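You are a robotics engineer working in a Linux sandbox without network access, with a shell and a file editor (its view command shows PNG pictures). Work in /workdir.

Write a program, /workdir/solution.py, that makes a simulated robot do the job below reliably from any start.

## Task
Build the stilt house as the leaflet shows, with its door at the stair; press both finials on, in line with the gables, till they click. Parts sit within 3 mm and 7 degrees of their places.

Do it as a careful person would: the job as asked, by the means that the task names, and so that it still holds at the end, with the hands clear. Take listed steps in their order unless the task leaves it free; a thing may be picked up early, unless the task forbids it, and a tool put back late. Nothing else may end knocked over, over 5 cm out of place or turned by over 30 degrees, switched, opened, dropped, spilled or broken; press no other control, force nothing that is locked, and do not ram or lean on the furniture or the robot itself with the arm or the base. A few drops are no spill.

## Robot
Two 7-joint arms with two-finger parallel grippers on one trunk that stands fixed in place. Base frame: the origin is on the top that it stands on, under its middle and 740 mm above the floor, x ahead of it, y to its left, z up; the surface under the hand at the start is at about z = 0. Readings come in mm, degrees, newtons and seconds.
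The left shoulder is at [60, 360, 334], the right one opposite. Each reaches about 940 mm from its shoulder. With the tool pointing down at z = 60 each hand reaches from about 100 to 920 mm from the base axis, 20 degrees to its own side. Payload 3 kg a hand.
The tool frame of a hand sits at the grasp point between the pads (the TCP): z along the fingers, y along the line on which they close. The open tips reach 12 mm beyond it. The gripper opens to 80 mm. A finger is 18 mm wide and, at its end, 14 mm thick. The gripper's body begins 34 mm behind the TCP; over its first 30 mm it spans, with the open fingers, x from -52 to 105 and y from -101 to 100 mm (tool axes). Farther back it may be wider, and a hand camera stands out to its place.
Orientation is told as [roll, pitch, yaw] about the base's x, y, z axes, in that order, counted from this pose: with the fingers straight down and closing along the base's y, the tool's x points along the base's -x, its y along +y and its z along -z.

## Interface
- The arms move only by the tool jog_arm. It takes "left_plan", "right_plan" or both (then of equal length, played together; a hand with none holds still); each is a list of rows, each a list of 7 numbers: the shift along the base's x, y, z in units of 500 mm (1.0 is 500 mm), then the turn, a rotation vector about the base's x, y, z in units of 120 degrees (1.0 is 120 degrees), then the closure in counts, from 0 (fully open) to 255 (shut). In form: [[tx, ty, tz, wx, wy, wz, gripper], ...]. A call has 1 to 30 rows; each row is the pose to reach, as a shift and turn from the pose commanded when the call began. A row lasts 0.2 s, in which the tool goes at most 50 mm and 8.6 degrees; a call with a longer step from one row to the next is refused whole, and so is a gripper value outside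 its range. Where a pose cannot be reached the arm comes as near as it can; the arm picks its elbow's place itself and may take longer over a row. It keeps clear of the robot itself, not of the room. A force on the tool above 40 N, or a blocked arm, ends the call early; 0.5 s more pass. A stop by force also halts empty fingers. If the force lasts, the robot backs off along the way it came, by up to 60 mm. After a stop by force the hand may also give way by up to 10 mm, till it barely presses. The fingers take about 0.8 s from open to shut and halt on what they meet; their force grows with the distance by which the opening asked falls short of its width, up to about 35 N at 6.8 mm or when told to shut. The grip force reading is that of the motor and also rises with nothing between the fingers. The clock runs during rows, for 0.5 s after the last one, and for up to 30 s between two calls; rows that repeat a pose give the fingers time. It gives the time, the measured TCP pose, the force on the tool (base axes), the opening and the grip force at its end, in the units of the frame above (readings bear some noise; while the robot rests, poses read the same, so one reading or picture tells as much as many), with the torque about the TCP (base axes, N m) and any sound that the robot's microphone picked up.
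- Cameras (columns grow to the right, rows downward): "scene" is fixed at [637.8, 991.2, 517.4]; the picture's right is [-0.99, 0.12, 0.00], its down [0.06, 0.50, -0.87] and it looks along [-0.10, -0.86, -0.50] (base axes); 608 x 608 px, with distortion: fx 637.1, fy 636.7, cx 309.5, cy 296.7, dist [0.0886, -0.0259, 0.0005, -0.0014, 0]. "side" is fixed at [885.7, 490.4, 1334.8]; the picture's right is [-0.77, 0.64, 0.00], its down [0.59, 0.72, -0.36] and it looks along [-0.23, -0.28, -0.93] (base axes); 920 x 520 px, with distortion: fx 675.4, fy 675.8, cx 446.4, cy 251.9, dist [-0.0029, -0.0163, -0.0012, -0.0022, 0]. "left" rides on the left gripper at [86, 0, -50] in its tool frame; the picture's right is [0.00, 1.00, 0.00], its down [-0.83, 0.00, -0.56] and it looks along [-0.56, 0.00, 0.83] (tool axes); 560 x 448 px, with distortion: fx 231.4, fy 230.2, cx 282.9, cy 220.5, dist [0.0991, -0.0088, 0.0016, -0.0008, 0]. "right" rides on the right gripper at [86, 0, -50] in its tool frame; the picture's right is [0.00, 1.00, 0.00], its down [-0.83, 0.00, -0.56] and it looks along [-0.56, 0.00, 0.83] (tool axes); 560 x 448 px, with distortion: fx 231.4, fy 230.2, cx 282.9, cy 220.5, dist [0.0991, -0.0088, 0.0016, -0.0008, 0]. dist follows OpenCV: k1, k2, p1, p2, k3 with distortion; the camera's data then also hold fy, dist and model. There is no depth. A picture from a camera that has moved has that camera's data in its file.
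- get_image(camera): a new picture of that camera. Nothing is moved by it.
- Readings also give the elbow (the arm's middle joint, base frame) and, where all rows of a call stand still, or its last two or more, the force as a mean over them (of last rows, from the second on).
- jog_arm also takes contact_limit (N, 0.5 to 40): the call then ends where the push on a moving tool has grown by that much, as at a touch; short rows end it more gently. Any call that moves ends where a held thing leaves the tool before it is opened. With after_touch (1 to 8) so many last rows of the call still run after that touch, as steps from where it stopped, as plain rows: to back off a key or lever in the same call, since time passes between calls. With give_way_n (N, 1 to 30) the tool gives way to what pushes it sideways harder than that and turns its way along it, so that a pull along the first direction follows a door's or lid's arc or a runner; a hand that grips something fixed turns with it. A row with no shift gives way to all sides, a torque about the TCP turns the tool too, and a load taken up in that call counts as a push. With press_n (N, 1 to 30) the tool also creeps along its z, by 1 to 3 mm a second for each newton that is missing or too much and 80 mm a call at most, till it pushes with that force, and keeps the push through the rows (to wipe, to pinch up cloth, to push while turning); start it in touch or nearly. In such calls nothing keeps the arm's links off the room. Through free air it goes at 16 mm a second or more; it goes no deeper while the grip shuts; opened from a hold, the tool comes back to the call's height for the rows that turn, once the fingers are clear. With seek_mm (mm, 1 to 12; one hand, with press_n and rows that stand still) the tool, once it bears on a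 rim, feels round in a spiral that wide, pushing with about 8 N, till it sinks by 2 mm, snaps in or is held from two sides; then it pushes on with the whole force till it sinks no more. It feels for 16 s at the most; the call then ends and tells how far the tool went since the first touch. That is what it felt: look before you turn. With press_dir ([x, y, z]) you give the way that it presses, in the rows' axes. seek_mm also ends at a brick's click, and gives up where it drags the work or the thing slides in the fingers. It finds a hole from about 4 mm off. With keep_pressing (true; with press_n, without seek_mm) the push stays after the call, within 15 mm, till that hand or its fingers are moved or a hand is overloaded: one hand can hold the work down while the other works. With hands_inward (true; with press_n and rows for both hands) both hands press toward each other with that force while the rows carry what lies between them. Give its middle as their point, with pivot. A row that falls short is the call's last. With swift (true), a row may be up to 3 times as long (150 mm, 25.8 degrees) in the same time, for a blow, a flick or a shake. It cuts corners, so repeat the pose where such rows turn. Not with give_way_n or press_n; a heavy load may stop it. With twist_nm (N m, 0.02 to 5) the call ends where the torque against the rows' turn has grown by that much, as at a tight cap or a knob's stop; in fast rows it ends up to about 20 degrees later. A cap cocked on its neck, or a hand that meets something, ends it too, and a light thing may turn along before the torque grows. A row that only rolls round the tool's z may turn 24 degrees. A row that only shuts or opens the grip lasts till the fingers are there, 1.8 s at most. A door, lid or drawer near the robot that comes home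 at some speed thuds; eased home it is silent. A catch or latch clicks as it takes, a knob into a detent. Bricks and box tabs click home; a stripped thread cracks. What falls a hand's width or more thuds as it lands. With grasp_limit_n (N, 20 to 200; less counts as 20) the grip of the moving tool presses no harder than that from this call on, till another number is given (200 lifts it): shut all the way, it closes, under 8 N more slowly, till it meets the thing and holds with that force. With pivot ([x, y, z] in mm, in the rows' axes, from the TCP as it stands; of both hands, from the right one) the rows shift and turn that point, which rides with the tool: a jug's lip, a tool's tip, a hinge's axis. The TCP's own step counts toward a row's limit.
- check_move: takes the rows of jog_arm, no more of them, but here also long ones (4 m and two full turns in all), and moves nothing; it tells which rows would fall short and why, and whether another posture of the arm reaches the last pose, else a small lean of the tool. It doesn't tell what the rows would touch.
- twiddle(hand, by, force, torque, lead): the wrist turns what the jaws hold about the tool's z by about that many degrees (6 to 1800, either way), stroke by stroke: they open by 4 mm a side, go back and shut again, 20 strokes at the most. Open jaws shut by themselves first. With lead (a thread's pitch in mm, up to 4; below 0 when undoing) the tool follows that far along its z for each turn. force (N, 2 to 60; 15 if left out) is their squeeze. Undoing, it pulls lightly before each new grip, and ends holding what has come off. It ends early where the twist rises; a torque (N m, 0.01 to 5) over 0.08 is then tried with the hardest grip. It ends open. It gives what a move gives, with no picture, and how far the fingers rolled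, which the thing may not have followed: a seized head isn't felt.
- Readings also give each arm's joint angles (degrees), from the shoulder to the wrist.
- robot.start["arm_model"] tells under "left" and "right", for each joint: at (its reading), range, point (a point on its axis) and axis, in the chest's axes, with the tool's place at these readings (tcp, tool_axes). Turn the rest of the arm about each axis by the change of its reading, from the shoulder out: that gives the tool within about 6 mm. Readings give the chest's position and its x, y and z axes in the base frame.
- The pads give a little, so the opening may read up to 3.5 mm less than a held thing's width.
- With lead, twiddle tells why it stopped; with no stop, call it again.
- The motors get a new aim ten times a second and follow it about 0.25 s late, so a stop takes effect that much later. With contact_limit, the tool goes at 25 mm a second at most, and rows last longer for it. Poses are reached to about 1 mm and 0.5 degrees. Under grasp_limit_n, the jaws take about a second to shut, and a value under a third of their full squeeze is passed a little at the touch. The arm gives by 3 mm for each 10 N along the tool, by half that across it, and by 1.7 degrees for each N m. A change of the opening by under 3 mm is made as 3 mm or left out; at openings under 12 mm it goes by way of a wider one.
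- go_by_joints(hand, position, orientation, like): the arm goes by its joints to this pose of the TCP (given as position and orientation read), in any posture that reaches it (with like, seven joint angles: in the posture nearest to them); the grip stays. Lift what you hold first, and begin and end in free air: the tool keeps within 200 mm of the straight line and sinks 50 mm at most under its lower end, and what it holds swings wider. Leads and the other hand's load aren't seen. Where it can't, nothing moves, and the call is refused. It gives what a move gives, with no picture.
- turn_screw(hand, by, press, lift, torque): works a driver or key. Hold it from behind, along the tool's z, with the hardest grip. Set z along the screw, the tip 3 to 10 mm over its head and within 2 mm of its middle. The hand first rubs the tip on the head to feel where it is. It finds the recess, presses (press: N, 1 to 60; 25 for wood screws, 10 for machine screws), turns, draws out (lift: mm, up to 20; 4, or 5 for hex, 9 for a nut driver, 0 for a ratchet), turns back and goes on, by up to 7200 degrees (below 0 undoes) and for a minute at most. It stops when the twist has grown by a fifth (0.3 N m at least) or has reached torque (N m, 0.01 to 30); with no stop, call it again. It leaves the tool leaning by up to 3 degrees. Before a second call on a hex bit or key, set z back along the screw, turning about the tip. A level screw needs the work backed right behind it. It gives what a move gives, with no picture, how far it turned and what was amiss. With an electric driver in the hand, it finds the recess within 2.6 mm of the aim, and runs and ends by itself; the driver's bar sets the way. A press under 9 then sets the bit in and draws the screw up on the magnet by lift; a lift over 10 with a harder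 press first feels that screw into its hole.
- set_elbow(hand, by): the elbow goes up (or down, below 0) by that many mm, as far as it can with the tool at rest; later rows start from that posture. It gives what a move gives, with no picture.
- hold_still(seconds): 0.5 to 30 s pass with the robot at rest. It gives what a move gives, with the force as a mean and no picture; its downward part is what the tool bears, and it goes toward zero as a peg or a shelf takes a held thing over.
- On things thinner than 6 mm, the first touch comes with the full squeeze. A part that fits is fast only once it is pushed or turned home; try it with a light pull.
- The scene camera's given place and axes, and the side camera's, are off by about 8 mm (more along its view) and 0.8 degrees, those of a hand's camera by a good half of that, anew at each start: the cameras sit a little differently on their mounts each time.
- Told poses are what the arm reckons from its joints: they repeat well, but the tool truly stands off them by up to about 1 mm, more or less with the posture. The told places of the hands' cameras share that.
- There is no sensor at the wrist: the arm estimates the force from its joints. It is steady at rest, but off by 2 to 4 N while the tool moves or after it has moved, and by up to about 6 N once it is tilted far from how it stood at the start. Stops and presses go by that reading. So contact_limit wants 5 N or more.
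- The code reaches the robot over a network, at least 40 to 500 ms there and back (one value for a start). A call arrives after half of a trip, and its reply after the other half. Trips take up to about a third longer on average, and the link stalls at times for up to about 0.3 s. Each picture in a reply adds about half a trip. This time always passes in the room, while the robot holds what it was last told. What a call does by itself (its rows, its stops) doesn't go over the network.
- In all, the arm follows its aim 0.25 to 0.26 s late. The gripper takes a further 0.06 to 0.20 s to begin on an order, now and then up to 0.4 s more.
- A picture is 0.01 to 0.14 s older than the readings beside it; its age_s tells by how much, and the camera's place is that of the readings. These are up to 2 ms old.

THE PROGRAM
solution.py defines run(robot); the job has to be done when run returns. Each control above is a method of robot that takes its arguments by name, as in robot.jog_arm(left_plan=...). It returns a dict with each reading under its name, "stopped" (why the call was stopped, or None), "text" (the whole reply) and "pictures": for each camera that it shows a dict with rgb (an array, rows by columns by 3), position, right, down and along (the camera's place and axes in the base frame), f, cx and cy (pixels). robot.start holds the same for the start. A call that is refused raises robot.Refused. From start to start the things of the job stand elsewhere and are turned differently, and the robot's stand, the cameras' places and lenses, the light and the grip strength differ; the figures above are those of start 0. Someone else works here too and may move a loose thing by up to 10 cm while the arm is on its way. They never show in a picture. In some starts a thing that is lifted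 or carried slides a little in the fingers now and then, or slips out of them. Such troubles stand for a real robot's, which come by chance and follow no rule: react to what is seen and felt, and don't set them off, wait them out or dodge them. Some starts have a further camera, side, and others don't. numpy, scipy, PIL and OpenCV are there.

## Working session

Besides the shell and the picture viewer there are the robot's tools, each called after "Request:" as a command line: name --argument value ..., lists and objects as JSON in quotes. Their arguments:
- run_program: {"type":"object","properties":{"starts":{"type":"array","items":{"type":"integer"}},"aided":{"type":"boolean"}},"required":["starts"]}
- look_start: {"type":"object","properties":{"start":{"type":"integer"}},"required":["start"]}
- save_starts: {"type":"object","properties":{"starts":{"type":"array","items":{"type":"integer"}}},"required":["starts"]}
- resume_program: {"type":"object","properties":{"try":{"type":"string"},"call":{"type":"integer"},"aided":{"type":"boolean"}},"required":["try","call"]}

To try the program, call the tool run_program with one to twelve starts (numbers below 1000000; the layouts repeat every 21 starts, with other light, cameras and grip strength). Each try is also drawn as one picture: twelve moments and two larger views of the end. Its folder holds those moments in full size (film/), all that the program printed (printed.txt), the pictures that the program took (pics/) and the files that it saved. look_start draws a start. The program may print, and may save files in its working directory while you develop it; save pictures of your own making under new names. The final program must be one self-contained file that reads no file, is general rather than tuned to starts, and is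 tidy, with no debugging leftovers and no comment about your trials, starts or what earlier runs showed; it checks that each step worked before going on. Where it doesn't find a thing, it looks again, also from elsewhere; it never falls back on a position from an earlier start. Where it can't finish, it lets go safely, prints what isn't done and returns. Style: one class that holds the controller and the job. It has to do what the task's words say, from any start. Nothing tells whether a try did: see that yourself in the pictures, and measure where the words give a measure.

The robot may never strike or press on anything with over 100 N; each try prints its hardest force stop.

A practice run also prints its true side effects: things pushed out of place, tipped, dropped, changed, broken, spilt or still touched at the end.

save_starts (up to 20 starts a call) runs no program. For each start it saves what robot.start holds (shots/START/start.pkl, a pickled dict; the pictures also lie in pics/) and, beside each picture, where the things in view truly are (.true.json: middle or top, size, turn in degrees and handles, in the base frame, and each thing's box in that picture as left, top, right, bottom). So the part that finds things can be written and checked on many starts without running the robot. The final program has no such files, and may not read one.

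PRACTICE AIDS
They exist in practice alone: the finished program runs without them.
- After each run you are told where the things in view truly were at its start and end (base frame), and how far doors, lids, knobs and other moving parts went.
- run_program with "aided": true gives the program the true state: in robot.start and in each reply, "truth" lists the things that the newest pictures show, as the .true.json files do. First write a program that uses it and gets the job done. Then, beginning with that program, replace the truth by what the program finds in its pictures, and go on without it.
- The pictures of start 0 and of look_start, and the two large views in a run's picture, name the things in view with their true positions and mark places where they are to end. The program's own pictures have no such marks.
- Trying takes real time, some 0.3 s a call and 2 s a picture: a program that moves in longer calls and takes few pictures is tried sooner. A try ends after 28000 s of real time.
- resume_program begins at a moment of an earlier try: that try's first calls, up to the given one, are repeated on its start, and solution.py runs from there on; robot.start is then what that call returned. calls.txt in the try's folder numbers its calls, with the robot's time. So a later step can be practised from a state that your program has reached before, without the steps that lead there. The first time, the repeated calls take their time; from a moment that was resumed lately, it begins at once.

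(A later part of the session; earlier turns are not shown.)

```bash
cd /workdir; cat src/p7_room.py
```

```text
    # ------------------------------------------------------------------ keeping clear

    def standing(self, *left_out):
        """The things that no hand holds; a missing one is taken to be where it was last."""
        return self.without(self.things + self.missing,
                            [*left_out, *(arm.load for arm in self.arms.values())])

    @staticmethod
    def box_distances(boxes, points):
        """The distance of each column of points from the nearest of some boxes."""
        outside = np.maximum(boxes[:, 0, :, None] - points, points - boxes[:, 1, :, None])
        return np.sqrt((np.maximum(outside, 0) ** 2).sum(axis=1).min(axis=0))

    def box_gap(self, boxes, pose, things, most=25.0):
        """How far boxes in a pose's frame are from some things."""
        inverse = inv(pose)
        for thing in things:
            seen, doubt = inverse @ thing.pose, 3 if thing.kind == "leaflet" else 0
            middle = self.carry(seen, thing.shape.middle)
            reach = abs(seen[:3, :3]) @ thing.shape.half + most + doubt
            near = ((boxes[:, 0] < middle + reach) & (boxes[:, 1] > middle - reach)).all(axis=1)
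            if most > 0 and near.any():
                points = np.float32(seen[:3, :3]) @ thing.shape.cloud + np.float32(seen[:3, 3:])
                most = min(most, self.box_distances(np.float32(boxes[near]), points).min() - doubt)
        return most

    @staticmethod
    def least(boxes, pose, axis):
        """The least coordinate along one of the base's axes of boxes in a pose's frame."""
        row = pose[..., axis, :3]
        reach = row @ boxes.sum(axis=1).T - abs(row) @ (boxes[:, 1] - boxes[:, 0]).T
        return reach.min(axis=-1) / 2 + pose[..., axis, 3]

    def hand_gap(self, tool, opening, things, most=25.0):
        """How far a hand is from things, from the shoulders' columns and from what lies behind.

        The very tips of the fingers do not count: they may come down on what a flat part lies on.
        """
        boxes, feet = self.hand_boxes(opening), self.feet
        columns = self.box_distances(boxes, self.carry(inv(tool), feet[:, :3]).T) - feet[:, 3]
        boxes[:2, 1, 2] -= 2
        if self.least(boxes[:2], tool, 2) < 2:
            return 0
        gap = min(self.least(boxes[2:], tool, 2), self.least(boxes, tool, 0), columns.min())
        return self.box_gap(boxes, tool, things, min(gap, most))

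    def load_gap(self, shape, pose, things):
        """How far a carried part is from things and the table, less the way that it may slide."""
        box = np.array([[shape.middle - shape.half, shape.middle + shape.half]])
        height, slide = self.carry(pose, shape.corners)[:, 2].min(), min(0.4 * shape.radius, 20)
        return min(height, self.box_gap(box, pose, things, 25 + slide)) - slide

    def link_gap(self, arm, things):
        """How far an arm's links are from the table and from things."""
        balls = self.link_balls(arm)
        gap = (balls[:, 2] - balls[:, 3]).min()
        for thing in things:
            reach = norm(balls[:, :3] - self.middle(thing), axis=1) - thing.shape.radius
            near = balls[reach - balls[:, 3] < 25]
            if len(near):
                gap = min(gap, (cdist(near[:, :3], self.points(thing, 3)) - near[:, 3:]).min() - 5)
        return gap

    def gap_between(self, arm, other):
        first, second = self.arm_balls(arm), self.arm_balls(other)
        return (cdist(first[:, :3], second[:, :3]) - first[:, 3:] - second[:, 3]).min()

    def gap_to_things(self, arm, things):
        """How far an arm with its hand and load is from things."""
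        gaps = [self.hand_gap(arm.tool, arm.opening, things), self.link_gap(arm, things)]
        if arm.load:
            gaps.append(self.load_gap(arm.load.shape, arm.tool @ arm.grasp, things))
        return min(gaps)

    def gap(self, arm):
        """How far an arm with its hand and load is from all else."""
        return min(self.gap_to_things(arm, self.standing()), self.gap_between(arm, self.other(arm)))

    @staticmethod
    def leeway(arm, joints):
        """How far the joint nearest to a limit is from it."""
        return abs(arm.limits - joints[:, None]).min()

    def stance(self, arm, tool, **changes):
        """An arm as it would stand with its tool at a pose, or None if it does not reach it.

        An arm that holds a part may go a little farther than one that has yet to choose its grip.
        """
        shift, turn = self.difference(arm.tool, tool)
        near, grace = arm.load and norm(shift) < 120 and norm(turn) < 20, 2 * bool(arm.load)
        joints = self.solve(arm, tool, arm.joints, 15) if near else self.posture_for(arm, tool)
        if joints is None or self.leeway(arm, joints) < (2.5 if near else 5 - grace):
            return None
        strain = max(14 - abs(arm.limits[6] - joints[6]).min(), abs(joints[2]) - 40, abs(joints[4]) - 120)
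        return self.changed(arm, tool=tool, joints=joints, **changes) if near or strain < 2 * grace else None

    def following(self, arm, poses):
        """An arm as it would stand at each of these poses in turn, as far as it gets."""
        joints, least = arm.joints, min(2.3, self.leeway(arm, arm.joints))
        for pose in poses:
            joints = self.solve(arm, pose, joints)
            if joints is None or self.leeway(arm, joints) < least:
                return
            yield self.changed(arm, tool=pose, joints=joints)

    def follow(self, arm, poses):
        """An arm's stances at all these poses, or None if it falls short."""
        stances = list(self.following(arm, poses))
        return stances if len(stances) == len(poses) else None

    def porches(self, stance, heights):
        """Poses by way of which a tool may come or go: straight above, or upright and well out."""
        tool, shoulder = stance.tool, stance.points[0, :2]
        out = tool[:2, 3] - shoulder
        place = (*(shoulder + self.unit(out) * np.clip(norm(out), 400, 600)), tool[2, 3])
        upright = self.pose(place, (0, 0, self.twist(self.TOOL_DOWN, tool))) @ self.TOOL_DOWN
        for height in heights:
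            above, beside = (self.raised(pose, max(0, height - pose[2, 3])) for pose in (tool, upright))
            yield from ([above], [above, beside], [beside])

    def clear_run(self, start, poses, gap):
        """An arm's stances at these poses for as long as it stays clear by a measure.

        An arm that starts in a tight spot has to gain room as it goes.
        """
        slack = gap(start) - 1

        def is_clear(stance):
            return gap(stance) > min(self.TRAVEL_GAP - 3, slack + 0.2 * norm((stance.tool - start.tool)[:2]))

        return list(itertools.takewhile(is_clear, self.following(start, poses)))

    def leg(self, start, corners, gap):
        """Stances a row apart on a clear way through corners, resting at each; or None."""
        stances = [start]
        for corner in corners:
            last = stances[-1]
            if not np.allclose(last.tool, corner, atol=0.01):
                poses = self.arc(last, last.tool, corner, self.twist(last.tool, corner))
                way = self.clear_run(last, poses, gap)
                if len(way) < len(poses):
                    return None
                stances += way + way[-1:]
        return stances

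    def may_swing(self, stance, joints):
        """Whether an arm has room to change into another posture with its tool where it is."""
        count = int(abs(joints - stance.joints).max() / 8) + 2
        for passing in np.linspace(stance.joints, joints, count):
            tool = self.chain(stance, passing)[0]
            if (norm((tool - stance.tool)[:, 3]) > 120 or
                    self.gap(self.changed(stance, tool=tool, joints=passing)) < self.TRAVEL_GAP + 6):
                return False
        untried = all(norm((stance.tool - vain)[:, 3]) > 80 for vain in stance.vain[-4:])
        return untried and stance.tool[2, 3] > 160

    def crossing(self, leaving, coming):
        """The legs that join a way out to a way in, which is given from its end; or None.

        The arm's posture drifts as it goes. So the way between is followed from both its ends,
        and where they meet the arm changes from the one posture into the other.
        """
        here, there = leaving[-1], coming[-1]
        twist, bearable = self.twist(here.tool, there.tool), min(14, self.leeway(there, coming[0].joints) - 2)
        for turn in (twist, twist - 360 * np.sign(twist)):
            poses = [here.tool] + self.arc(here, here.tool, there.tool, turn)
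            ahead = self.clear_run(here, poses, self.gap)
            behind = self.clear_run(there, poses[::-1], self.gap)
            shared = range(len(poses) - len(behind), len(ahead))
            for k in sorted({shared[n * (len(shared) - 1) // 2] for n in range(3) if shared}):
                first = leaving + ahead[:k + 1]
                second = behind[:len(poses) - k][::-1] + coming[::-1]
                before, after = first[-1], second[0]
                drift = abs(before.joints - after.joints).max()
                if drift < bearable and self.keeps_to(before, second):
                    return [first + second[1:]]
                if drift < 150 and self.keeps_to(after, second) and self.may_swing(before, after.joints):
                    return [first, second]
        return None

    def keeps_to(self, start, stances):
        """Whether an arm that follows the tool of these stances ends in about the last one's posture."""
        way = self.follow(start, [stance.tool for stance in stances])
        return way is not None and abs(way[-1].joints - stances[-1].joints).max() < 14

    def routes(self, ends, heights, tries):
        """The outcomes of so many tries to join two stances by porches at these heights."""
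        porches = [[[]] + list(self.porches(end, heights)) for end in ends]
        way = functools.cache(lambda end, k: self.leg(ends[end], porches[end][k], self.gap))
        pairs = itertools.product(*(range(len(each)) for each in porches))
        pairs = sorted(pairs, key=lambda pair: max(pair) + 2 * abs(pair[0] - pair[1]))
        usable = ((way(0, out), way(1, back)) for out, back in pairs if way(0, out) and way(1, back))
        return itertools.starmap(self.crossing, itertools.islice(usable, tries))

    def route(self, arm, goal):
        """A clear way to a stance, as legs of stances with a change of posture between; or None.

        A part is carried low if that can be done.
        """
        ends = (arm, self.changed(arm, tool=goal.tool, joints=goal.joints))
        if self.gap(ends[1]) < 8:
            return None
        low = self.routes(ends, self.LOW_PORCH_HEIGHTS, 8 * bool(arm.load))
        return next(filter(None, itertools.chain(low, self.routes(ends, self.PORCH_HEIGHTS, 25))), None)

    def try_travel(self, arm, goal):
        """Takes an arm to a stance if there is a clear way. Tells whether it got there."""
        legs = goal and self.route(arm, goal)
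        return bool(legs) and all(
            (leg is legs[0] or self.change_posture(arm, leg[0].joints))
            and self.jog(arm, self.paced(arm, [each.tool for each in leg])) for leg in legs)

    def paced(self, arm, poses):
        """Poses a row apart that lead a tool through these. A part is carried at a gentle pace."""
        poses = list(itertools.dropwhile(lambda pose: np.allclose(pose, arm.tool, atol=0.01), poses))
        step = self.CARRYING_SHIFT if arm.load else self.ROW_SHIFT
        return [pose for ends in zip([arm.tool] + poses, poses) for pose in self.line(*ends, step)]

    def park(self, arm, *others):
        """Takes an arm up and out to its own side, if it can be, clear of some stances of the other."""
        side = np.sign(arm.points[0, 1])
        stances = (self.stance(arm, self.pose((x, side * y, 320)) @ self.TOOL_DOWN)
                   for x, y in ((480, 440), (420, 540), (560, 380), (330, 700)))
        stances = sorted(filter(None, stances),
                         key=lambda stance: any(self.gap_between(stance, other) < 25 for other in others))
        return any(self.try_travel(arm, stance) for stance in stances)

    def travel(self, arm, goal):
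        """Takes an arm to a stance, after sending the other arm aside if need be."""
        for aside in (None, self.other(arm), arm, self.other(arm)):
            if aside:
                self.park(aside, *[goal] * (aside is not arm))
            if self.try_travel(arm, goal):
                return
        arm.vain.append(goal.tool)
        raise RuntimeError(f"the {arm.name} hand finds no way")
```

```bash
cd /workdir; cat src/p8_plan.py
```

```text
    # ------------------------------------------------------------------ choosing grips

    def bite(self, shape, tool, width):
        """How far a part reaches onto the pads from their rims, on the worse of its sides."""
        x, y, z = self.carry(inv(tool), shape.cloud.T).T
        depths = np.minimum(9 - abs(x), 12 - z)
        return min(depths[side * y > width / 2 - 1].max(initial=0) for side in (-1, 1))

    def grasps(self, shape):
        """The ways to hold a part: the tool's pose on it, the width and a cost for each.

        A small part may also be taken with the corners of the pads, by a hand that lies far over.
        """
        if shape.grasps is None:
            shape.grasps = []
            part = Record(kind="part", shape=shape, pose=np.eye(4))
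            first, _, usual, _ = shape.pinches[0]
            for point, axis, width, backs, *surcharge in shape.pinches:
                pinch = self.pose(point)
                across = np.cross(axis, (1, 0, 0)) if axis[2] else (0, 0, -1)
                pinch[:3, :3] = np.transpose([np.cross(axis, across), axis, across])
                holds = [(angle, (0, 0, -back))
                         for angle in range(0, 360, shape.grasp_step) for back in backs]
                if shape.radius < 27:
                    holds += [(angle + 90 * k, (9 - inset, 0, inset - 12))
                              for angle in (40, 45, 50) for k in range(4) for inset in (2.5, 0.7)]
                for (angle, offset), flip in itertools.product(holds, (0, 180)):
                    tool = pinch @ self.pose(turn=(0, angle, 0)) @ self.spun(flip) @ self.pose(offset)
                    bite = self.bite(shape, tool, width)
                    if bite > 2.4 and all(self.box_gap(self.hand_boxes(width + slack), tool, [part], 3) > gap
                                          for slack, gap in ((6, 1.8), (1, 0.3))):
                        cost = (3 * offset[0] - offset[2] + 0.3 * norm(np.subtract(point, first))
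                                + 2 * abs(width - usual) + 15 * max(0, 4.5 - bite) + sum(surcharge))
                        shape.grasps.append(Record(tool=tool, width=width, rough=False, cost=cost))
        return shape.grasps

    def rough_grasps(self, thing):
        """Grips across a small part as it lies, from any side. The pads will turn it as they shut."""
        places = list(dict.fromkeys(tuple(pinch[0]) for pinch in thing.shape.pinches))
        places = self.carry(thing.pose, np.array(places[:3])) if thing.shape.radius < self.SMALL else []
        boxes, leans, grasps = self.hand_boxes(10), (-45, -30, -15, 0, 15, 30, 45, 55, 62, 68), []
        for place, yaw, lean, back in itertools.product(places, range(0, 360, 15), leans, (3, 7, 10)):
            tool = (self.pose(place, (0, 0, yaw)) @ self.pose(turn=(0, lean, 0))
                    @ self.TOOL_DOWN @ self.pose((0, 0, -back)))
            tool = self.raised(tool, max(0, self.lowest(thing) + 1 - self.least(boxes[:2], tool, 2),
                                         min(8, 3.5 - self.least(boxes[2:], tool, 2))))
            x, y, z = self.carry(inv(tool), self.points(thing)).T
            between = y[(abs(x) < 12) & (z < 14)]
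            if len(between):
                low, high = between.min(), between.max()
                grasps.append(Record(tool=inv(thing.pose) @ tool @ self.pose((0, (low + high) / 2, 0)),
                                     width=high - low, rough=True, cost=3 * (high - low) + back ** 2))
        return grasps

    def over(self, tool, height):
        """A tool on its way up from a grip; if it closes aslant or lies low, it first backs out."""
        low = any(tool[2, 3] < level and self.lean(tool, (0, 0, -1)) > lean
                  for level, lean in ((22.5, 37), (46, 54)))
        back = min(height, 70 if low else 30 if abs(tool[2, 1]) > 0.1 else 0)
        return self.raised(tool @ self.pose((0, 0, -back)), height - back)

    def room_at(self, thing, pose, grasp, slacks, held):
        """A cost for how tight and how blind it is to come down on a part at a pose, and the best opening.

        A part that is held already is taken as it sits, even if it touches the hand.
        """
        tool, things, least = pose @ grasp.tool, self.standing(thing), 0.5 if held else 2
        part, best = self.changed(thing, pose=pose), (np.inf, None)
        for slack in slacks:
            opening, gap = min(grasp.width + 2 * slack, self.FULL_OPENING), np.inf
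            for height in (0, 12, 30, 60):
                passing, own = self.over(tool, height), [] if held and not height else [part]
                gap = min(gap, self.hand_gap(passing, opening, things, most=10))
                if gap < least or self.box_gap(self.hand_boxes(opening), passing, own, most=2) < 0.9 * least:
                    break
            else:
                best = min(best, (max(0, 9 - gap) ** 2 + 1.5 * (slacks[-1] - slack), opening))
            if gap < least:
                break
        cost, opening = best if best[1] and (held or self.comes_free(thing, pose, grasp)) else (np.inf, None)
        if opening:
            camera = self.carry(self.raised(tool, 12), self.CAMERA_PLACE)
            points = self.carry(self.raised(pose, 12), thing.shape.skin[:40, :3])
            cost += 300 * max(0, np.mean(self.free_share(camera, points, things) < 1) - 0.15)
        return cost, opening

    def has_headroom(self, thing, pose):
        """Whether a part at a pose is free to go straight up; holes and slots may hold it."""
        points = self.carry(pose, thing.shape.cloud.T[::4])
        middle = self.carry(pose, thing.shape.middle)
        points[:, :2] += 2.5 * self.unit(middle[:2] - points[:, :2])
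        return all(self.free_share(middle + (0, 0, 1e4), points + (0, 0, 3 if self.is_loose(other) else 15),
                                   [other]).min() > 1 for other in self.standing(thing))

    def may_come_free(self, thing, pose):
        """Whether a part has headroom at a pose, or is a small stray one that may be drawn out sideways."""
        return (thing.astray and thing.shape.radius < self.SMALL) or self.has_headroom(thing, pose)

    def comes_free(self, thing, pose, grasp):
        """Whether a part at a pose can follow a grip on its way up."""
        way = [self.over(pose @ grasp.tool, height) @ inv(grasp.tool) for height in (12, 30, 50, 70)]
        return not thing.astray or self.has_headroom(thing, pose) or (
            self.has_headroom(thing, way[-1])
            and not any(self.overlap(thing, each, self.standing(thing)) for each in way))

    def is_loose(self, thing):
        return not thing.seat and thing.kind not in ("board", *self.FIXTURES)

    def has_porch(self, stance, things):
        """Whether an arm can leave a stance by some porch, and come back to it."""
        gap = functools.partial(self.gap_to_things, things=things)
        ways = (self.leg(stance, corners, gap) for corners in self.porches(stance, self.PORCH_HEIGHTS))
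        return any(way and self.keeps_to(way[-1], way[::-1]) for way in ways)

    def access(self, arm, thing, pose, grasp, opening):
        """An arm's stances at a part with this pose and clear above it, or None if it has none."""
        tool, things = pose @ grasp.tool, self.standing(thing)
        stance = self.stance(arm, tool, opening=opening, load=thing, grasp=inv(grasp.tool))
        if not stance:
            return None
        for rise in range(30, 200, 10):
            top = self.over(tool, rise)
            if min(self.hand_gap(top, opening, things + [self.changed(thing, pose=pose)]),
                   self.load_gap(thing.shape, top @ stance.grasp, things)) >= self.TRAVEL_GAP:
                break
        way, least = self.follow(stance, self.line(tool, top)), self.TRAVEL_GAP - 2 * bool(arm.load)
        if (way and min(self.link_gap(each, things) for each in [stance] + way) >= least
                and self.has_porch(way[-1], things)):
            return Record(low=stance, top=way[-1], rise=rise)
        return None

    def awkwardness(self, arm, tools, most_lean):
        """Costs for poses that grow with lean and turn, across the robot's middle, and with each vain try."""
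        leans = self.lean(tools, (0, 0, -1))
        costs = (leans ** 1.5 / 8 + 0.02 * abs(self.twist(self.TOOL_DOWN, tools))
                 + 0.15 * np.maximum(0, -tools[..., 1, 3] * np.sign(arm.points[0, 1])))
        for vain in arm.vain:
            near = norm(tools[..., :2, 3] - vain[:2, 3], axis=-1) < 60
            costs += 30 * near * (norm((tools - vain)[..., :3, :3], axis=(-2, -1)) < 0.5)
        return np.where((leans < most_lean) & (self.least(self.hand_boxes(10), tools, 2) > -1), costs, np.inf)

    def holder(self, thing):
        return next((arm for arm in self.arms.values() if arm.load is thing), None)

    @staticmethod
    def once(known, key, method, *arguments):
        """What a method gives; it is worked out only the first time, and kept in known."""
        if key not in known:
            known[key] = method(*arguments)
        return known[key]

    def options(self, thing, goals, arms, grasps, known, picking=False, dearest=np.inf):
        """Arms, grips and goals that leave room to set a part down, and if picking, to pick it up.

        They come by rising cost. Room is checked, and adds to the cost, only as they come up.
        """
        tools, queue = np.array([grasp.tool for grasp in grasps]), []
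        for side, arm in enumerate(arms):
            costs = self.awkwardness(arm, np.array(goals)[:, None] @ tools, 95)
            costs += [grasp.cost for grasp in grasps]
            costs += self.awkwardness(arm, thing.pose @ tools, 65 + 10 * thing.astray) if picking else 0
            queue += [(costs[index, k], side, index, k, None) for index, k in np.argwhere(costs < dearest)]
        heapq.heapify(queue)
        while queue and queue[0][0] < dearest:
            cost, side, index, k, ends = heapq.heappop(queue)
            arm, grasp = arms[side], grasps[k]
            if ends:
                yield Record(arm=arm, grasp=grasp, index=index, cost=cost, ends=ends)
                continue
            ends = []
            for pose, slacks in [(thing.pose, (2.5, 4, 7, 10))] * picking + [(goals[index], (3, 5, 8))]:
                if cost < dearest:
                    key = slacks, grasp.width, (pose @ grasp.tool + 0.013).round(1).tobytes()
                    tightness, opening = self.once(known, key, self.room_at, thing, pose, grasp, slacks,
                                                   bool(arm.load))
                    cost += tightness
                    ends.append((key, pose, opening))
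            if cost < dearest:
                heapq.heappush(queue, (cost, side, index, k, ends))

    def in_reach(self, thing, option, known):
        """Whether the arm gets to both ends of an option; its stances there are then added to it."""
        found = []
        for key, pose, opening in option.ends:
            found.append(self.once(known, (key, option.arm.name), self.access, option.arm, thing,
                                   pose, option.grasp, opening))
            if not found[-1]:
                return False
        option.pick, option.place = found[0], found[-1]
        return True

    def present_grasp(self, arm):
        return Record(tool=inv(arm.grasp), width=arm.width, cost=0)

    def plan_move(self, thing, goals, grasps=None, dearest=np.inf, known=None):
        """The cheapest way for one hand to bring a part to one of the goals, or None."""
        holder, known = self.holder(thing), {} if known is None else known
        if holder:
            options = self.options(thing, goals, [holder], [self.present_grasp(holder)], known)
        elif self.may_come_free(thing, thing.pose) and self.may_come_free(thing, goals[0]):
            options = self.options(thing, goals, list(self.arms.values()),
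                                   grasps or self.grasps(thing.shape), known, True, dearest)
        else:
            return None
        return next((option for option in options if self.in_reach(thing, option, known)), None)

    # ------------------------------------------------------------------ laying a part aside

    def from_edge(self, spots):
        """How far spots lie within the part of the table that the things first stood on."""
        return np.minimum(spots - self.table[0], self.table[1] - spots).min(axis=-1)

    def free_spots(self, thing):
        """A few spots on the table with room for a part: the handiest on the left, then on the right."""
        spots = np.mgrid[330:720:30, -300:600:30].reshape(2, -1).T.astype(float)
        spots = spots[self.from_edge(spots) > norm(thing.shape.half[:2]) + 20]
        others = np.vstack([self.points(each, 5)[:, :2] for each in self.standing(thing)])
        room = cdist(spots, others).min(axis=1) - norm(thing.shape.half[:2])
        from_house = norm(spots - self.board.pose[:2, 3], axis=1) - thing.shape.radius
        costs = (0.2 * abs(spots[:, 0] - 540) + 0.05 * abs(spots[:, 1] - 350)
                 - np.minimum(room, 80) - 0.7 * np.minimum(from_house, 290))
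        best = []
        for count, usable in ((3, room > 10), (5, (room > 10) & (spots[:, 1] < 0))):
            for spot in spots[usable][np.argsort(costs[usable])]:
                if len(best) < count and all(norm(spot - other) > 70 for other in best):
                    best.append(spot)
        return best

    def lying_poses(self, thing, spot, rest):
        """A part on the table at a spot, with the same side up as in a rest and turned every way."""
        parts = [self.changed(thing, pose=self.spun(yaw) @ rest) for yaw in range(0, 360, 30)]
        return [self.moved(part.pose, (*(spot - self.middle(part)[:2]), -self.lowest(part)))
                for part in parts]

    @contextlib.contextmanager
    def supposing(self, things, pose):
        """Takes parts to lie at another pose for a while."""
        poses, loads = [thing.pose for thing in things], [arm.load for arm in self.arms.values()]
        for thing in things:
            thing.pose = pose
            if holder := self.holder(thing):
                holder.load = None
        yield
        for thing, start in zip(things, poses):
            thing.pose = start
        for arm, load in zip(self.arms.values(), loads):
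            arm.load = load

    def plan_aside(self, thing, rest, suits=lambda: True, height=0, grasps=None):
        """A move that lays a part in a rest at a free spot where it suits; or None."""
        known = {}
        for spot in self.free_spots(thing):
            poses = [self.raised(pose, height) for pose in self.lying_poses(thing, spot, rest)]
            while poses and (plan := self.plan_move(thing, poses, grasps, known=known)):
                plan.pose = poses.pop(plan.index)
                with self.supposing([thing], plan.pose):
                    if suits():
                        return plan
        return None

    # ------------------------------------------------------------------ drawing a fallen part out

    def hookings(self, thing):
        """Arms and tool poses with room to set a corner of shut fingers into a window; the handiest first."""
        things, found = self.standing(thing), []
        turns = np.array([self.spun(yaw) @ self.pose(turn=(roll, lean, 0)) @ self.TOOL_DOWN
                          for yaw in range(0, 360, 15) for lean in (-56, -38, -20, 20, 38, 56)
                          for roll in (-28, -13, 13, 28)])
        corners = np.einsum("nij,nj->ni", turns[:, :3, :3], -np.sign(turns[:, 2, :3]) * (9, 14, 12))
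        for x in thing.shape.hooks:
            tools = turns.copy()
            tools[:, :3, 3] = self.carry(thing.pose, np.array([x, 0, 28])) + (0, 0, 2.5) - corners
            found += [(cost + 0.5 * abs(x), arm, tool) for arm in self.arms.values()
                      for cost, tool in zip(self.awkwardness(arm, tools, 65), tools) if cost < np.inf]
        return [(arm, tool) for _, arm, tool in sorted(found, key=lambda each: each[0])
                if abs(tool[:3, 2] @ thing.pose[:3, 1]) > 0.45
                and all(self.hand_gap(self.over(tool, height), 0, things, 6) > 3
                        for height in (0, 12, 30, 60))]

    def overlap(self, thing, pose, others):
        """How many points of a part at a pose lie within other things; a touch at its sides is none."""
        points = self.carry(pose, thing.shape.cloud.T[::2])
        points[:, :2] += 2.5 * self.unit(self.carry(pose, thing.shape.middle)[:2] - points[:, :2])
        return sum(self.within(each, points).sum() for each in others)

    def ledges(self, things):
        """The low, flat things that a fallen part may lie on."""
        return [each for each in things if each.kind in ("board", *self.RACKS)]

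    def levels(self, points, things):
        """The heights of the tops of things, or else of the table, over the places of some points."""
        shares = self.free_share(points.mean(axis=0) + (0, 0, 1e4), points * (1, 1, 0), things)
        return np.maximum(0, 1e4 * (1 - shares))

    def laid_flat(self, thing):
        """The pose of a part on the table right below it, on the side that it has most nearly down."""
        axes = np.vstack([thing.pose[:3, :3].T, -thing.pose[:3, :3].T])
        turn = Rotation.align_vectors((0, 0, 1), axes[axes[:, 2].argmax()])[0].as_rotvec(degrees=True)
        return self.lying_poses(thing, self.middle(thing)[:2], self.pose(turn=turn) @ thing.pose)[0]

    def free_slides(self, thing, below):
        """Shifts by which a part may slide: on and off what is below it, but not onto another ledge."""
        things, place = self.without(self.standing(thing), below), self.middle(thing)[:2]
        checks = [(self.raised(thing.pose, 4), things),
                  (self.raised(self.laid_flat(thing), 4), self.ledges(things))]
        allowed = [self.overlap(thing, *check) for check in checks]
        margin = min(30, self.from_edge(place) - 1)
        for heading in range(0, 360, 15):
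            for length in range(5, 211, 5):
                shift = length * self.spun(heading)[:3, 0]
                overlaps = [self.overlap(thing, self.moved(pose, shift), others) for pose, others in checks]
                if np.greater(overlaps, allowed).any() or self.from_edge(place + shift[:2]) < margin:
                    break
                if length % 30 == 0:
                    yield shift

    def slides(self, thing):
        """Shifts that bring a part to where it can be gripped, or else more into the open; the best first."""
        things, flat, found = self.standing(thing), self.laid_flat(thing), []
        sunk = self.raised(thing.pose, -3)
        below = [each for each in self.ledges(things) if self.overlap(thing, sunk, [each]) > 3]
        tall = np.vstack([self.points(each, 5) for each in things])
        tall = tall[tall[:, 2] > 40, :2]
        for shift in self.free_slides(thing, below):
            part = self.changed(thing, pose=self.moved(flat, shift))
            level = self.levels(self.points(part, 4), below).max()
            tipping = level - self.levels(self.middle(part)[None], below)[0]
            part.pose = self.raised(part.pose, level)
            with self.supposing([thing], part.pose):
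                plan = self.plan_move(thing, [part.pose])
            room, new_room = cdist([self.middle(each)[:2] for each in (thing, part)], tall).min(axis=1)
            if plan or new_room > room + 8:
                cost = plan.cost + 3 * level + 6 * tipping if plan else 1000 - 2 * new_room
                found.append((cost + 0.4 * norm(shift), self.middle(part) - self.middle(thing)))
        return [shift for _, shift in sorted(found, key=lambda each: each[0])]

    def plan_drag(self, thing):
        """A way to draw a fallen wall or gable by a window to a better place; or None."""
        hookings, things, known = self.hookings(thing), self.standing(thing), {}
        for shift in self.slides(thing) if hookings else []:
            for k, (arm, tool) in enumerate(hookings):
                poses = self.line(tool, self.moved(tool, shift * (1, 1, 0)), 10) + [self.moved(tool, shift)]
                if all(self.hand_gap(pose, 0, things, 6) > 3 for pose in poses[::-1]):
                    grasp = Record(tool=inv(thing.pose) @ tool, width=0)
                    start = self.once(known, k, self.access, arm, thing, thing.pose, grasp, 0)
                    end = start and self.access(arm, thing, self.moved(thing.pose, shift), grasp, 0)
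                    if end and self.keeps_to(start.low, [end.low]):
                        return Record(arm=arm, grasp=grasp, pick=start, place=end, cost=0)
        return None

    # ------------------------------------------------------------------ from hand to hand

    def hands_fit(self, first, second, least=5):
        """Whether two hands can hold a part in these grips, and each come and go along its fingers."""
        boxes = [self.hand_boxes(min(grasp.width + self.PASSING_SLACK, self.FULL_OPENING))
                 for grasp in (first, second)]
        edges = [(each[:, :1] + self.CUBE_EDGES * (each[:, 1:] - each[:, :1])).reshape(-1, 3)
                 for each in boxes]
        for backs in ((0, 0), (25, 0), (0, 25), (60, 0), (0, 60)):
            tools = [grasp.tool @ self.pose((0, 0, -back)) for grasp, back in zip((first, second), backs)]
            for k in (0, 1):
                points = self.carry(inv(tools[k]) @ tools[1 - k], edges[1 - k])
                if self.box_distances(np.float32(boxes[k]), np.float32(points.T)).min() < least:
                    return False
        return True

    def meeting_poses(self, thing, options):
        """Poses of a part in the air, with each of two hands on its own side of it; the handiest first."""
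        sides = [np.sign(option.arm.points[0, 1]) for option in options]
        across = sum(side * option.grasp.tool[:3, 2] for side, option in zip(sides, options))
        level = self.pose(turn=Rotation.align_vectors((0, -1, 0), across)[0].as_rotvec(degrees=True))
        poses = [self.pose(place, (0, 0, yaw)) @ self.pose(turn=(0, roll, 0))
                 for place in ((560, -100, 250), (560, 100, 280), (600, 0, 330))
                 for yaw in (0, -25, 25) for roll in range(0, 360, 30)]
        poses = np.array(poses) @ level @ self.pose(-thing.shape.middle)
        costs = sum(self.awkwardness(option.arm, poses @ option.grasp.tool, 110) for option in options)
        costs += self.random.uniform(0, 30, len(poses))
        return [poses[k] for k in np.argsort(costs)[:40] if costs[k] < np.inf]

    def meeting(self, thing, options, pose):
        """For each of two arms its stance with the part at a pose, and backed away from it; or None."""
        things, stances = self.standing(thing), []
        for option in options:
            tool = pose @ option.grasp.tool
            near = self.stance(option.arm, tool, load=thing, grasp=inv(option.grasp.tool),
                               opening=min(option.grasp.width + self.PASSING_SLACK, self.FULL_OPENING))
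            away = self.line(tool, tool @ self.pose((0, 0, -80 - thing.shape.radius)))
            way = near and self.follow(self.changed(near, load=None), away)
            if not way or min(self.gap_to_things(each, things) for each in [near] + way) < 20:
                return None
            stances.append(Record(near=near, away=way[-1]))
        for one, other in (stances, stances[::-1]):
            if (self.gap_between(one.near, other.away) < self.TRAVEL_GAP
                    or not self.has_porch(one.near, things) or not self.has_porch(one.away, things)):
                return None
        return stances

    def distinct(self, options, count):
        """The first so many options with another arm or another grip each."""
        best = {}
        for option in itertools.takewhile(lambda _: len(best) < count, options):
            best.setdefault((option.arm.name, id(option.grasp)), option)
        return list(best.values())

    def plan_pass(self, thing, goals):
        """A way to bring a part to one of the goals by passing it from hand to hand, or None."""
        holder, grasps, known = self.holder(thing), self.grasps(thing.shape), {}
        arms = list(self.arms.values())
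        if holder:
            firsts = [Record(arm=holder, grasp=self.present_grasp(holder), cost=0)]
        else:
            free = self.may_come_free(thing, thing.pose)
            firsts = self.distinct(self.options(thing, [thing.pose], arms, grasps, known), 200 * free)
        seconds = self.distinct(self.options(thing, goals, self.without(arms, [holder]), grasps, known),
                                400 * bool(firsts))
        pairs = [(first, second) for first in firsts for second in seconds if first.arm is not second.arm]
        pairs.sort(key=lambda pair: pair[0].cost + pair[1].cost
                   + 80 * pair[0].grasp.tool[:3, 2] @ pair[1].grasp.tool[:3, 2])
        usable = ((first, second) for first, second in pairs[:6000]
                  if self.hands_fit(first.grasp, second.grasp) and self.in_reach(thing, second, known)
                  and (holder or self.in_reach(thing, first, known)))
        for pair in itertools.islice(usable, 25):
            for pose in self.meeting_poses(thing, pair):
                if stances := self.meeting(thing, pair, pose):
                    return Record(first=pair[0], second=pair[1], giving=stances[0], taking=stances[1])
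        return None

    # ------------------------------------------------------------------ the watching hand

    def watch_worth(self, watcher, worker, thing):
        """How much a watching camera adds to what the working hand's own camera sees of a part."""
        view = self.imagined_view(watcher, worker)
        weights = self.visible_edges(view, thing, [thing] + self.standing())[3]
        rays = self.unit(np.array([self.camera(view)[:3, 3], self.carry(worker.tool, self.CAMERA_PLACE)])
                         - self.middle(thing))
        return weights.sum() * norm(np.cross(*rays)) / norm(self.camera(view)[:3, 3] - self.middle(thing))

    def post_watcher(self, thing, access, height, *others):
        """Takes the other hand to where it sees a part that is held that high over a low stance.

        It keeps clear of the working arm's stances in that access, and of some others.
        """
        worker = self.changed(access.low, tool=self.raised(access.low.tool, height))
        thing = self.changed(thing, pose=worker.tool @ worker.grasp)
        stances = [access.low, access.top, *others]
        watcher, posts = self.other(worker), []
        side = np.sign(watcher.points[0, 1])
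        tools = [self.view_pose(self.middle(thing), distance, -side * heading, dip)
                 for heading in range(-10, 191, 20) for distance in (250, 300, 370, 450)
                 for dip in (12, 28, 42)]
        for stance in [watcher] + [self.stance(watcher, tool) for tool in tools]:
            if (stance and abs(stance.joints[4]) < 110
                    and min(self.gap_between(stance, each) for each in stances) > 30
                    and self.hand_gap(stance.tool, stance.opening, self.standing()) > 20
                    and self.link_gap(stance, self.standing()) > 20):
                tried = any(norm((stance.tool - vain)[:, 3]) < 130 for vain in watcher.vain[-2:])
                favour = 0.2 if tried else 1.5 if stance is watcher else 1
                posts.append((favour * self.watch_worth(stance, worker, thing), stance))
        for _, stance in sorted(posts, key=lambda post: -post[0])[:8]:
            if self.try_travel(watcher, stance):
                return
        self.park(watcher, *stances)
```

```bash
cd /workdir; ls runs/053_start242/pics | grep png | tail -32 | tr '\n' ' '; python3 - <<'E'
import cv2,glob,numpy as np,os
fs=sorted(glob.glob('runs/053_start242/pics/*.png'))[-16:-4]
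ims=[]
for f in fs:
    im=cv2.resize(cv2.imread(f),(420,336)); cv2.putText(im,os.path.basename(f),(5,20),0,0.6,(0,0,255),2); ims.append(im)
g=np.vstack([np.hstack(ims[i:i+4]) for i in range(0,12,4)])
os.makedirs('v',exist_ok=True)
if os.path.exists('v/a.png'): os.remove('v/a.png')
cv2.imwrite('v/a.png',g)
E
```

```text
263_right.png 264_left.png 269_right.png 271_left.png 276_left.png 286_left.png 287_right.png 289_left.png 290_right.png 295_left.png 296_right.png 302_left.png 313_left.png 314_right.png 316_left.png 317_right.png 322_left.png 323_right.png 328_left.png 335_left.png 346_left.png 357_left.png 359_left.png 362_left.png 366_left.png 369_left.png 371_left.png 378_right.png 382_right.png 387_left.png 390_left.png 392_left.png 
```

View /workdir/v/a.png

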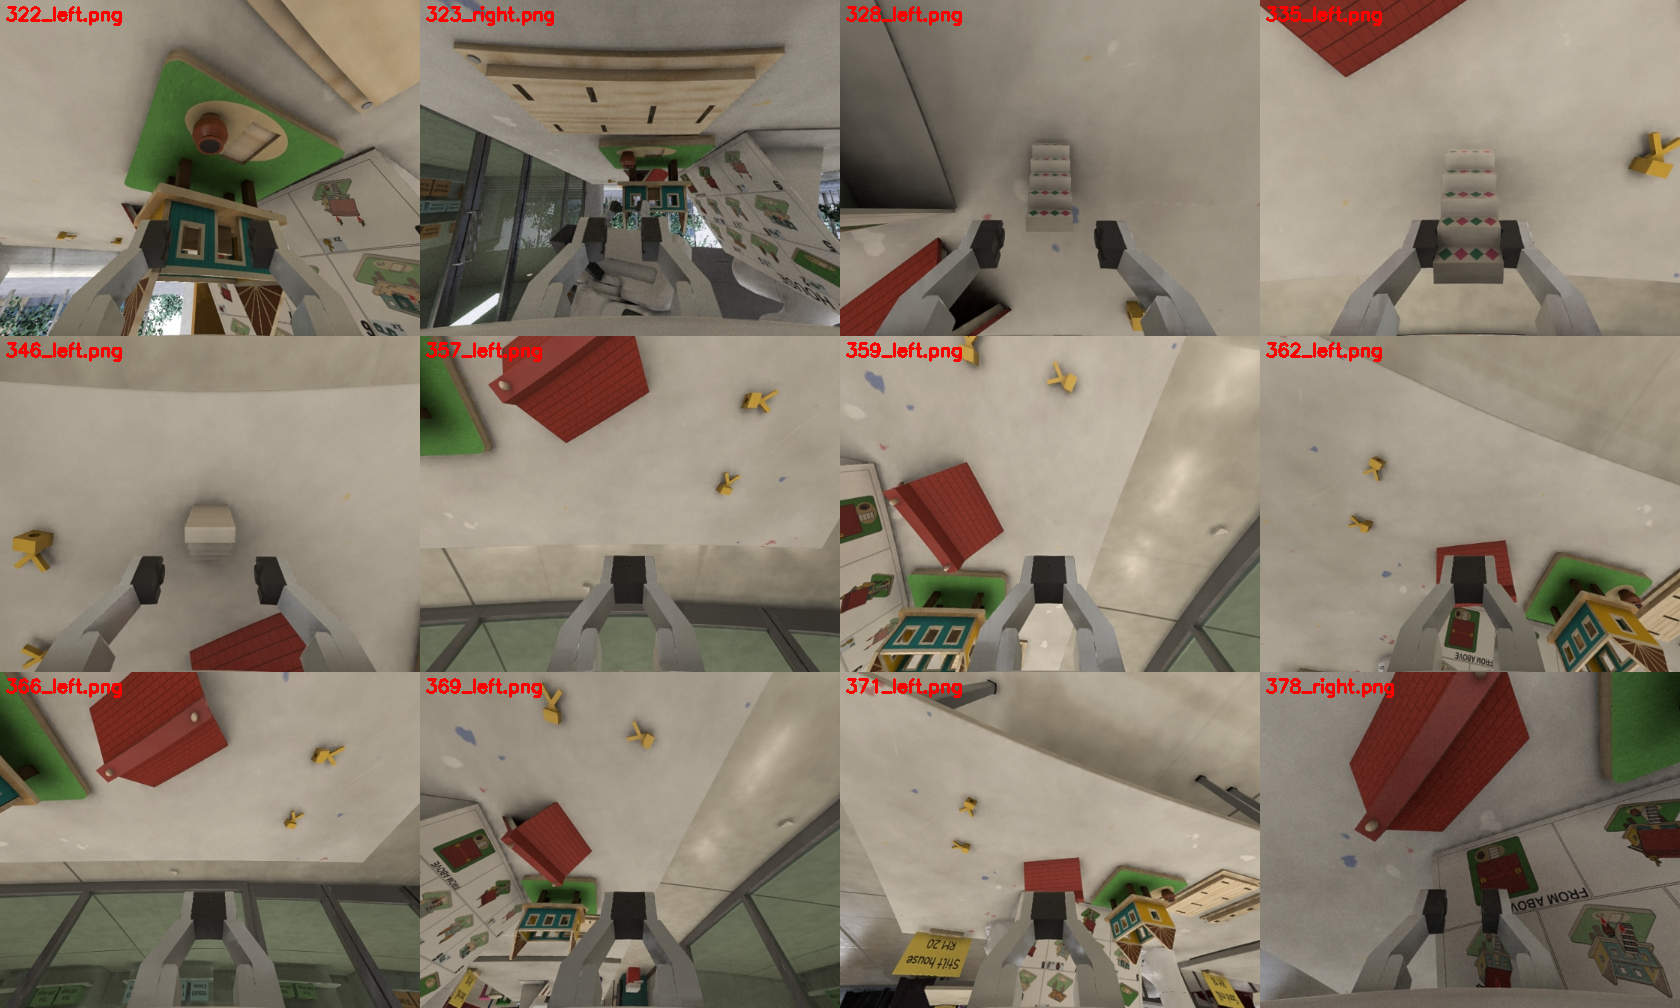

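```bash
cd /workdir; cat > solution.py <<'E'
import numpy as np
def show(tag, r):
    print(tag, r.get("clock"), r.get("left_position"), r.get("left_orientation"), r.get("left_gripper_width"), r.get("stopped"), r.get("heard"))
    for t in r.get("truth") or []:
        if "stair" in str(t): print("   ", str(t)[:260])
def run(robot):
    show("start", robot.start)
    print(robot.start["text"][:900])
    for cam in ("left","scene","left","scene"):
        show(cam, robot.get_image(camera=cam))
E
cat dev/harness.py | head -120
```

```text
# ================= dev harness =================
import pickle, time, os, sys, traceback
np.set_printoptions(precision=1, suppress=True, linewidth=200)
_print = print; _log = []
def print(*a, loud=False, **k):
    if not _log: _log.append(open('log.txt', 'w'))
    _print(*a, file=_log[0], flush=True, **k)
    if loud or str(a[0]).startswith(('Trying', 'Not done', 'FAIL', 'END', 'MISHAPS')): _print(*a, **k)
class Rec:
    fuse = None
    def jog_arm(s, **kw):
        """test only: lets a load go after it has been carried some way"""
        key = s.fuse and s.fuse[0] + '_plan'
        if key in kw and kw[key][0][6] == 255 and len(kw) == 1:
            rows = np.array(kw[key]); way = np.cumsum(norm(np.diff(rows[:, :3] * 500, axis=0, prepend=np.zeros((1, 3))), axis=1))
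            if way[-1] < s.fuse[1]: s.fuse[1] -= way[-1]
            else:
                k = int(np.argmax(way >= s.fuse[1])); rows = kw[key][:k + 2]; c = max(0, int(255 * (1 - (s.fuse[2] + 14) / 80))); s.fuse = None
                rows = [r[:6] + [c if i >= k else 255] for i, r in enumerate(rows)]; jog = s.__getattr__('jog_arm')
                jog(**{key: rows + rows[-1:] * 3}); rep = jog(**{key: [[0] * 6 + [255]]})
                print('DROP injected at call', s.n, np.round(rep[key[:-4] + 'position']))
                return dict(rep, stopped='the held thing left the tool')
        return s.__getattr__('jog_arm')(**kw)
    def __init__(s, robot): s.r = robot; s.start = robot.start; s.n = 0; s.f = open('replay.pkl', 'wb'); s.last = None; s.dump('start', {}, robot.start); s.Refused = robot.Refused; s.clock = 0
    def dump(s, name, kw, rep):
        rep = dict(rep); rep['pictures'] = {k: dict(p, rgb=cv2.imencode('.png', p['rgb'])[1]) for k, p in (rep.get('pictures') or {}).items()}
        pickle.dump((name, kw, rep), s.f); s.f.flush()
    def __getattr__(s, name):
        def call(**kw):
            try: rep = getattr(s.r, name)(**kw)
            except s.Refused as e: print(f'   [{s.n}] REFUSED {name} {str(e)[:100]}'); raise
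            s.n += 1; s.dump(name, kw, rep); s.last = rep; s.clock = rep.get('clock', s.clock)
            if name != 'get_image':
                extra = [l for l in rep['text'].split('\n') if 'sound' in l or 'heard' in l or 'out of reach' in l]
                if rep.get('stopped') or extra: print(f'   [{s.n}] {name} stopped={str(rep.get("stopped"))[:150]}', *[e[:150] for e in extra])
            return rep
        return call
B = StiltHouseBuilder
def wrap(name, after=None, before=None):
    if not hasattr(B, name): return
    f = getattr(B, name)
    def g(s, *a, **k):
        c = before(s, *a, **k) if before else None
        r = f(s, *a, **k)
        if after: after(s, r, c, *a, **k)
        return r
    setattr(B, name, g)
def dd(s, a, b): return '%s %s' % s.difference(a, b)
def _merit(s, r, c, *a, **k): s.m = r
wrap('merit', _merit)
exec(open('/workdir/dev/logs.py').read())
def plain(t): return dict(vars(t), shape=None, seat=getattr(t.seat, 'number', t.seat))
def index(s, t): return ([i for i, x in enumerate(s.things) if x is t] + [t and plain(t)])[0]
def state(s, full=False):
    arms = {h: dict(vars(a), view=None, load=index(s, a.load), sightings=a.sightings[:10] if full else []) for h, a in s.arms.items()}
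    return dict(things=[plain(t) for t in s.things], missing=[plain(t) for t in s.missing], table=s.table, arms=arms, start={k: v for k, v in s.start0.items() if k != 'pictures'} if full else None)
def checkpoint(s, tag): pickle.dump(state(s, True), open(f'cp_{tag}.pkl', 'wb'))
def snapshot(s, tag, views, subjects):
    if not isinstance(s.robot, Rec): return
    st = state(s); st['views'] = [dict(vars(v), arm=v.arm.name, image=None, maps=None, tints=None, relief=None) for v in views]; st['subjects'] = [index(s, t) for t in subjects]; st['call'] = s.robot.n
    pickle.dump(('snap', tag, st), s.robot.f)
def _look(s, r, c, *a): r.call = s.robot.n
wrap('look', _look)
def caller():
    f = sys._getframe()
    while f.f_code.co_name in ('caller', '<lambda>', 'g', '<genexpr>', '<listcomp>'): f = f.f_back
    return f.f_code.co_name
wrap('merit', lambda s, r, c, t, views: caller() != 'find' and snapshot(s, caller(), views, [t]))
wrap('fit', before=lambda s, views, groups, *a, **k: caller() != 'find' and snapshot(s, 'pre ' + caller(), views, groups[0][0] if groups else []))
def table_of(s, st):
    if isinstance(st.get('table'), tuple): return st['table']
    E = st['table']; P = np.mgrid[0:900:5, -700:900:5].reshape(2, -1).T; P = P[(P @ E[:, :2].T + E[:, 2]).max(1) < 0]
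    P = np.vstack([P] + [s.carry(t.pose, t.shape.corners)[:, :2] for t in s.things if not t.astray]); return P.min(0), np.minimum(P.max(0), (750, 900))
def restore(robot, path):
    now = robot.hold_still(seconds=0.5); sts = [pickle.load(open(f'/workdir/runs/{p}.pkl', 'rb')) for p in path.split()]
    st = min(sts, key=lambda st: sum(norm(a['told'][:3, 3] - now[h + '_position']) for h, a in st['arms'].items())); live = robot.start; robot.start = st['start']; s = B(robot); s.start0 = st['start']
    for h, a in s.arms.items(): vars(a).update(st['arms'][h])
    s.things = [Record(**dict({'astray': False, **t}, shape=s.shapes[t['kind']])) for t in st['things']]; s.board = s.of_kind('board')[0]; s.table = table_of(s, st); s.missing = [Record(**dict(t, shape=s.shapes[t['kind']])) for t in st.get('missing', [])]
    for a in s.arms.values(): a.load = s.things[a.load] if isinstance(a.load, int) else None
    s.note_readings(now)
    for a in s.arms.values(): s.look(a)
    return s
_seats = B.make_seats
def seats(s):
    L = _seats(s)
    for k, x in enumerate(L): x.number = k
    for t in s.things:
        if isinstance(t.seat, int): t.seat = L[t.seat]
    return L[:globals().get('LIMIT', 99)]
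B.make_seats = seats
def run(robot):
    robot = Rec(robot) if 'replaying' not in vars(type(robot)) else robot; t0 = time.time()
    if globals().get('RESUME'):
        s = restore(robot, RESUME); s.take_stock = lambda: None
    else:
        s = B(robot); s.start0 = robot.start
    globals()['S'] = s
    try: (globals().get('MAIN') or B.run)(s)
    except Exception as e: print('FAIL', e if type(e) is RuntimeError else traceback.format_exc()[-900:])
    checkpoint(s, robot.n)
    print(f'END clock {robot.clock:.0f} cpu {time.process_time():.0f} real {time.time() - t0:.0f} calls {robot.n}')
    print('MISHAPS', [(x.kind, x.mishaps) for x in s.seats if x.mishaps], 'OPEN', [x.kind for x in s.open_seats()])
```

Request:
resume_program --try "053_start242" --call 307 --aided true

```text
start 242: the program ran to its end; ended at 646 s after 4 calls; force stops 0; side effects: hut steps on the floor; picture: runs/054_start242/film.png
truly, at the start (base frame, mm): garden board middle [476.0, 79.0, 9.0], turned 4.0 degrees; stilt middle [592.0, -245.0, 42.0], turned 90.0 degrees; stilt middle [544.0, -245.0, 42.0], turned 90.0 degrees; stilt middle [496.0, -245.0, 42.0], turned 90.0 degrees; stilt middle [448.0, -245.0, 42.0], turned 90.0 degrees; house floor middle [665.0, 294.0, 18.0], turned 105.0 degrees; window wall middle [558.0, -110.0, 37.0], turned 90.0 degrees; door wall middle [613.0, -110.0, 37.0], turned 90.0 degrees; gable middle [503.0, -110.0, 58.0], turned 90.0 degrees; gable middle [448.0, -110.0, 58.0], turned 90.0 degrees; tiled stair middle [328.0, 483.0, 29.0], turned -100.0 degrees; model jar middle [527.0, 483.0, 17.0], turned 164.0 degrees; house roof middle [464.0, 322.0, 45.0], turned 118.0 degrees; crossed finial middle [613.0, 546.0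, 8.0], turned 166.0 degrees; crossed finial middle [499.0, 558.0, 8.0], turned 85.0 degrees; leaflet middle [260.0, 173.0, 133.0], turned 91.0 degrees
truly, at the end (base frame, mm): garden board middle [477.0, 80.0, 9.0], turned 4.0 degrees; stilt middle [430.0, 121.0, 42.0], turned -86.0 degrees; stilt middle [518.0, 128.0, 42.0], turned 94.0 degrees; stilt middle [433.0, 79.0, 42.0], turned -176.0 degrees; stilt middle [521.0, 86.0, 42.0], turned -176.0 degrees; house floor middle [476.0, 104.0, 84.0], turned -176.0 degrees; window wall middle [473.0, 139.0, 95.0], turned -176.0 degrees; door wall middle [478.0, 68.0, 95.0], turned -176.0 degrees; gable middle [416.0, 99.0, 116.0], turned 94.0 degrees; gable middle [535.0, 108.0, 116.0], turned 94.0 degrees; tiled stair middle [1769.0, 16.0, -724.0], turned 167.0 degrees; model jar middle [529.0, 22.0, 30.0], turned -68.0 degrees; house roof middle [464.0, 322.0, 45.0], turned 118.0 degrees; crossed finial middle [613.0, 546.0, 8.0], turned 166.0 degrees; crossed finial middle [499.0, 558.0, 8.0], turned 85.0 degrees; leaflet middle [260.0, 173.0, 133.0], turned 91.0 degrees
start 644.3 [634.8, 388.3, 222.9] [-0.6, 20.2, 179.8] 0.0 stopped in row 11 (left hand): the held thing left the tool; the commanded pose is now the measured one thud
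    {'name': 'tiled stair', 'centre': [742.0, 287.0, 23.0], 'size': [32.0, 54.0, 57.0], 'yaw': -148.0, 'tilt': 164, 'foot_top_z': [-12.0, 59.0]}
clock: 644.3
left_position: [634.8, 388.3, 222.9]
left_orientation: [-0.6, 20.2, 179.8]
left_wrist_force: [0.9, -1.6, -0.9]
left_torque: [-0.03, 0.08, -0.01]
left_gripper_width: 0.0
left_grip_force: 27.6
left_joint angles: [-4.4, 6.8, 1.6, 135.0, 1.0, 18.0, -183.9]
left_elbow: [178.9, 367.0, 637.9]
right_position: [528.3, -175.7, 127.7]
right_orientation: [0.0, -44.0, 90.1]
right_wrist_force: [1.5, -3.7, 1.0]
right_torque: [0.12, -0.02, 0.07]
right_gripper_width: 20.9
right_grip_force: 0.2
right_joint angles: [5.1, 15.0, 7.2, 136.2, 70.4, 44.2, -137.8]
right_elbow: [218.9, -336.1, 618.1]
left joints allow a turn about the tool's z of: [30.0, -340.0]
chest position: [0.1, 0.1, 334.2]
chest axes: [[1.0, -0.0001, 0.0001], [0.0001, 1.0, 0.0], [-0.0001, 0.0, 1.0]]
heard: thud
stopped in row 11 (left hand): the held thing left the tool; the commanded pose is now the measured one
left None None None None None None
    {'name': 'tiled stair', 'centre': [787.0, 267.0, -38.0], 'size': [32.0, 54.0, 57.0], 'yaw': -50.0, 'tilt': 36, 'foot_top_z': [-80.0, 3.0]}
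scene None None None None None None
    {'name': 'tiled stair', 'centre': [1011.0, 254.0, -591.0], 'size': [32.0, 54.0, 57.0], 'yaw': 122.0, 'tilt': 88, 'foot_top_z': [-621.0, -562.0]}
left None None None None None None
    {'name': 'tiled stair', 'centre': [1435.0, 99.0, -655.0], 'size': [32.0, 54.0, 57.0], 'yaw': -24.0, 'tilt': 54, 'foot_top_z': [-697.0, -614.0]}
scene None None None None None None
    {'name': 'tiled stair', 'centre': [1737.0, 21.0, -719.0], 'size': [32.0, 54.0, 57.0], 'yaw': 164.0, 'tilt': 90, 'foot_top_z': [-738.0, -699.0]}
```

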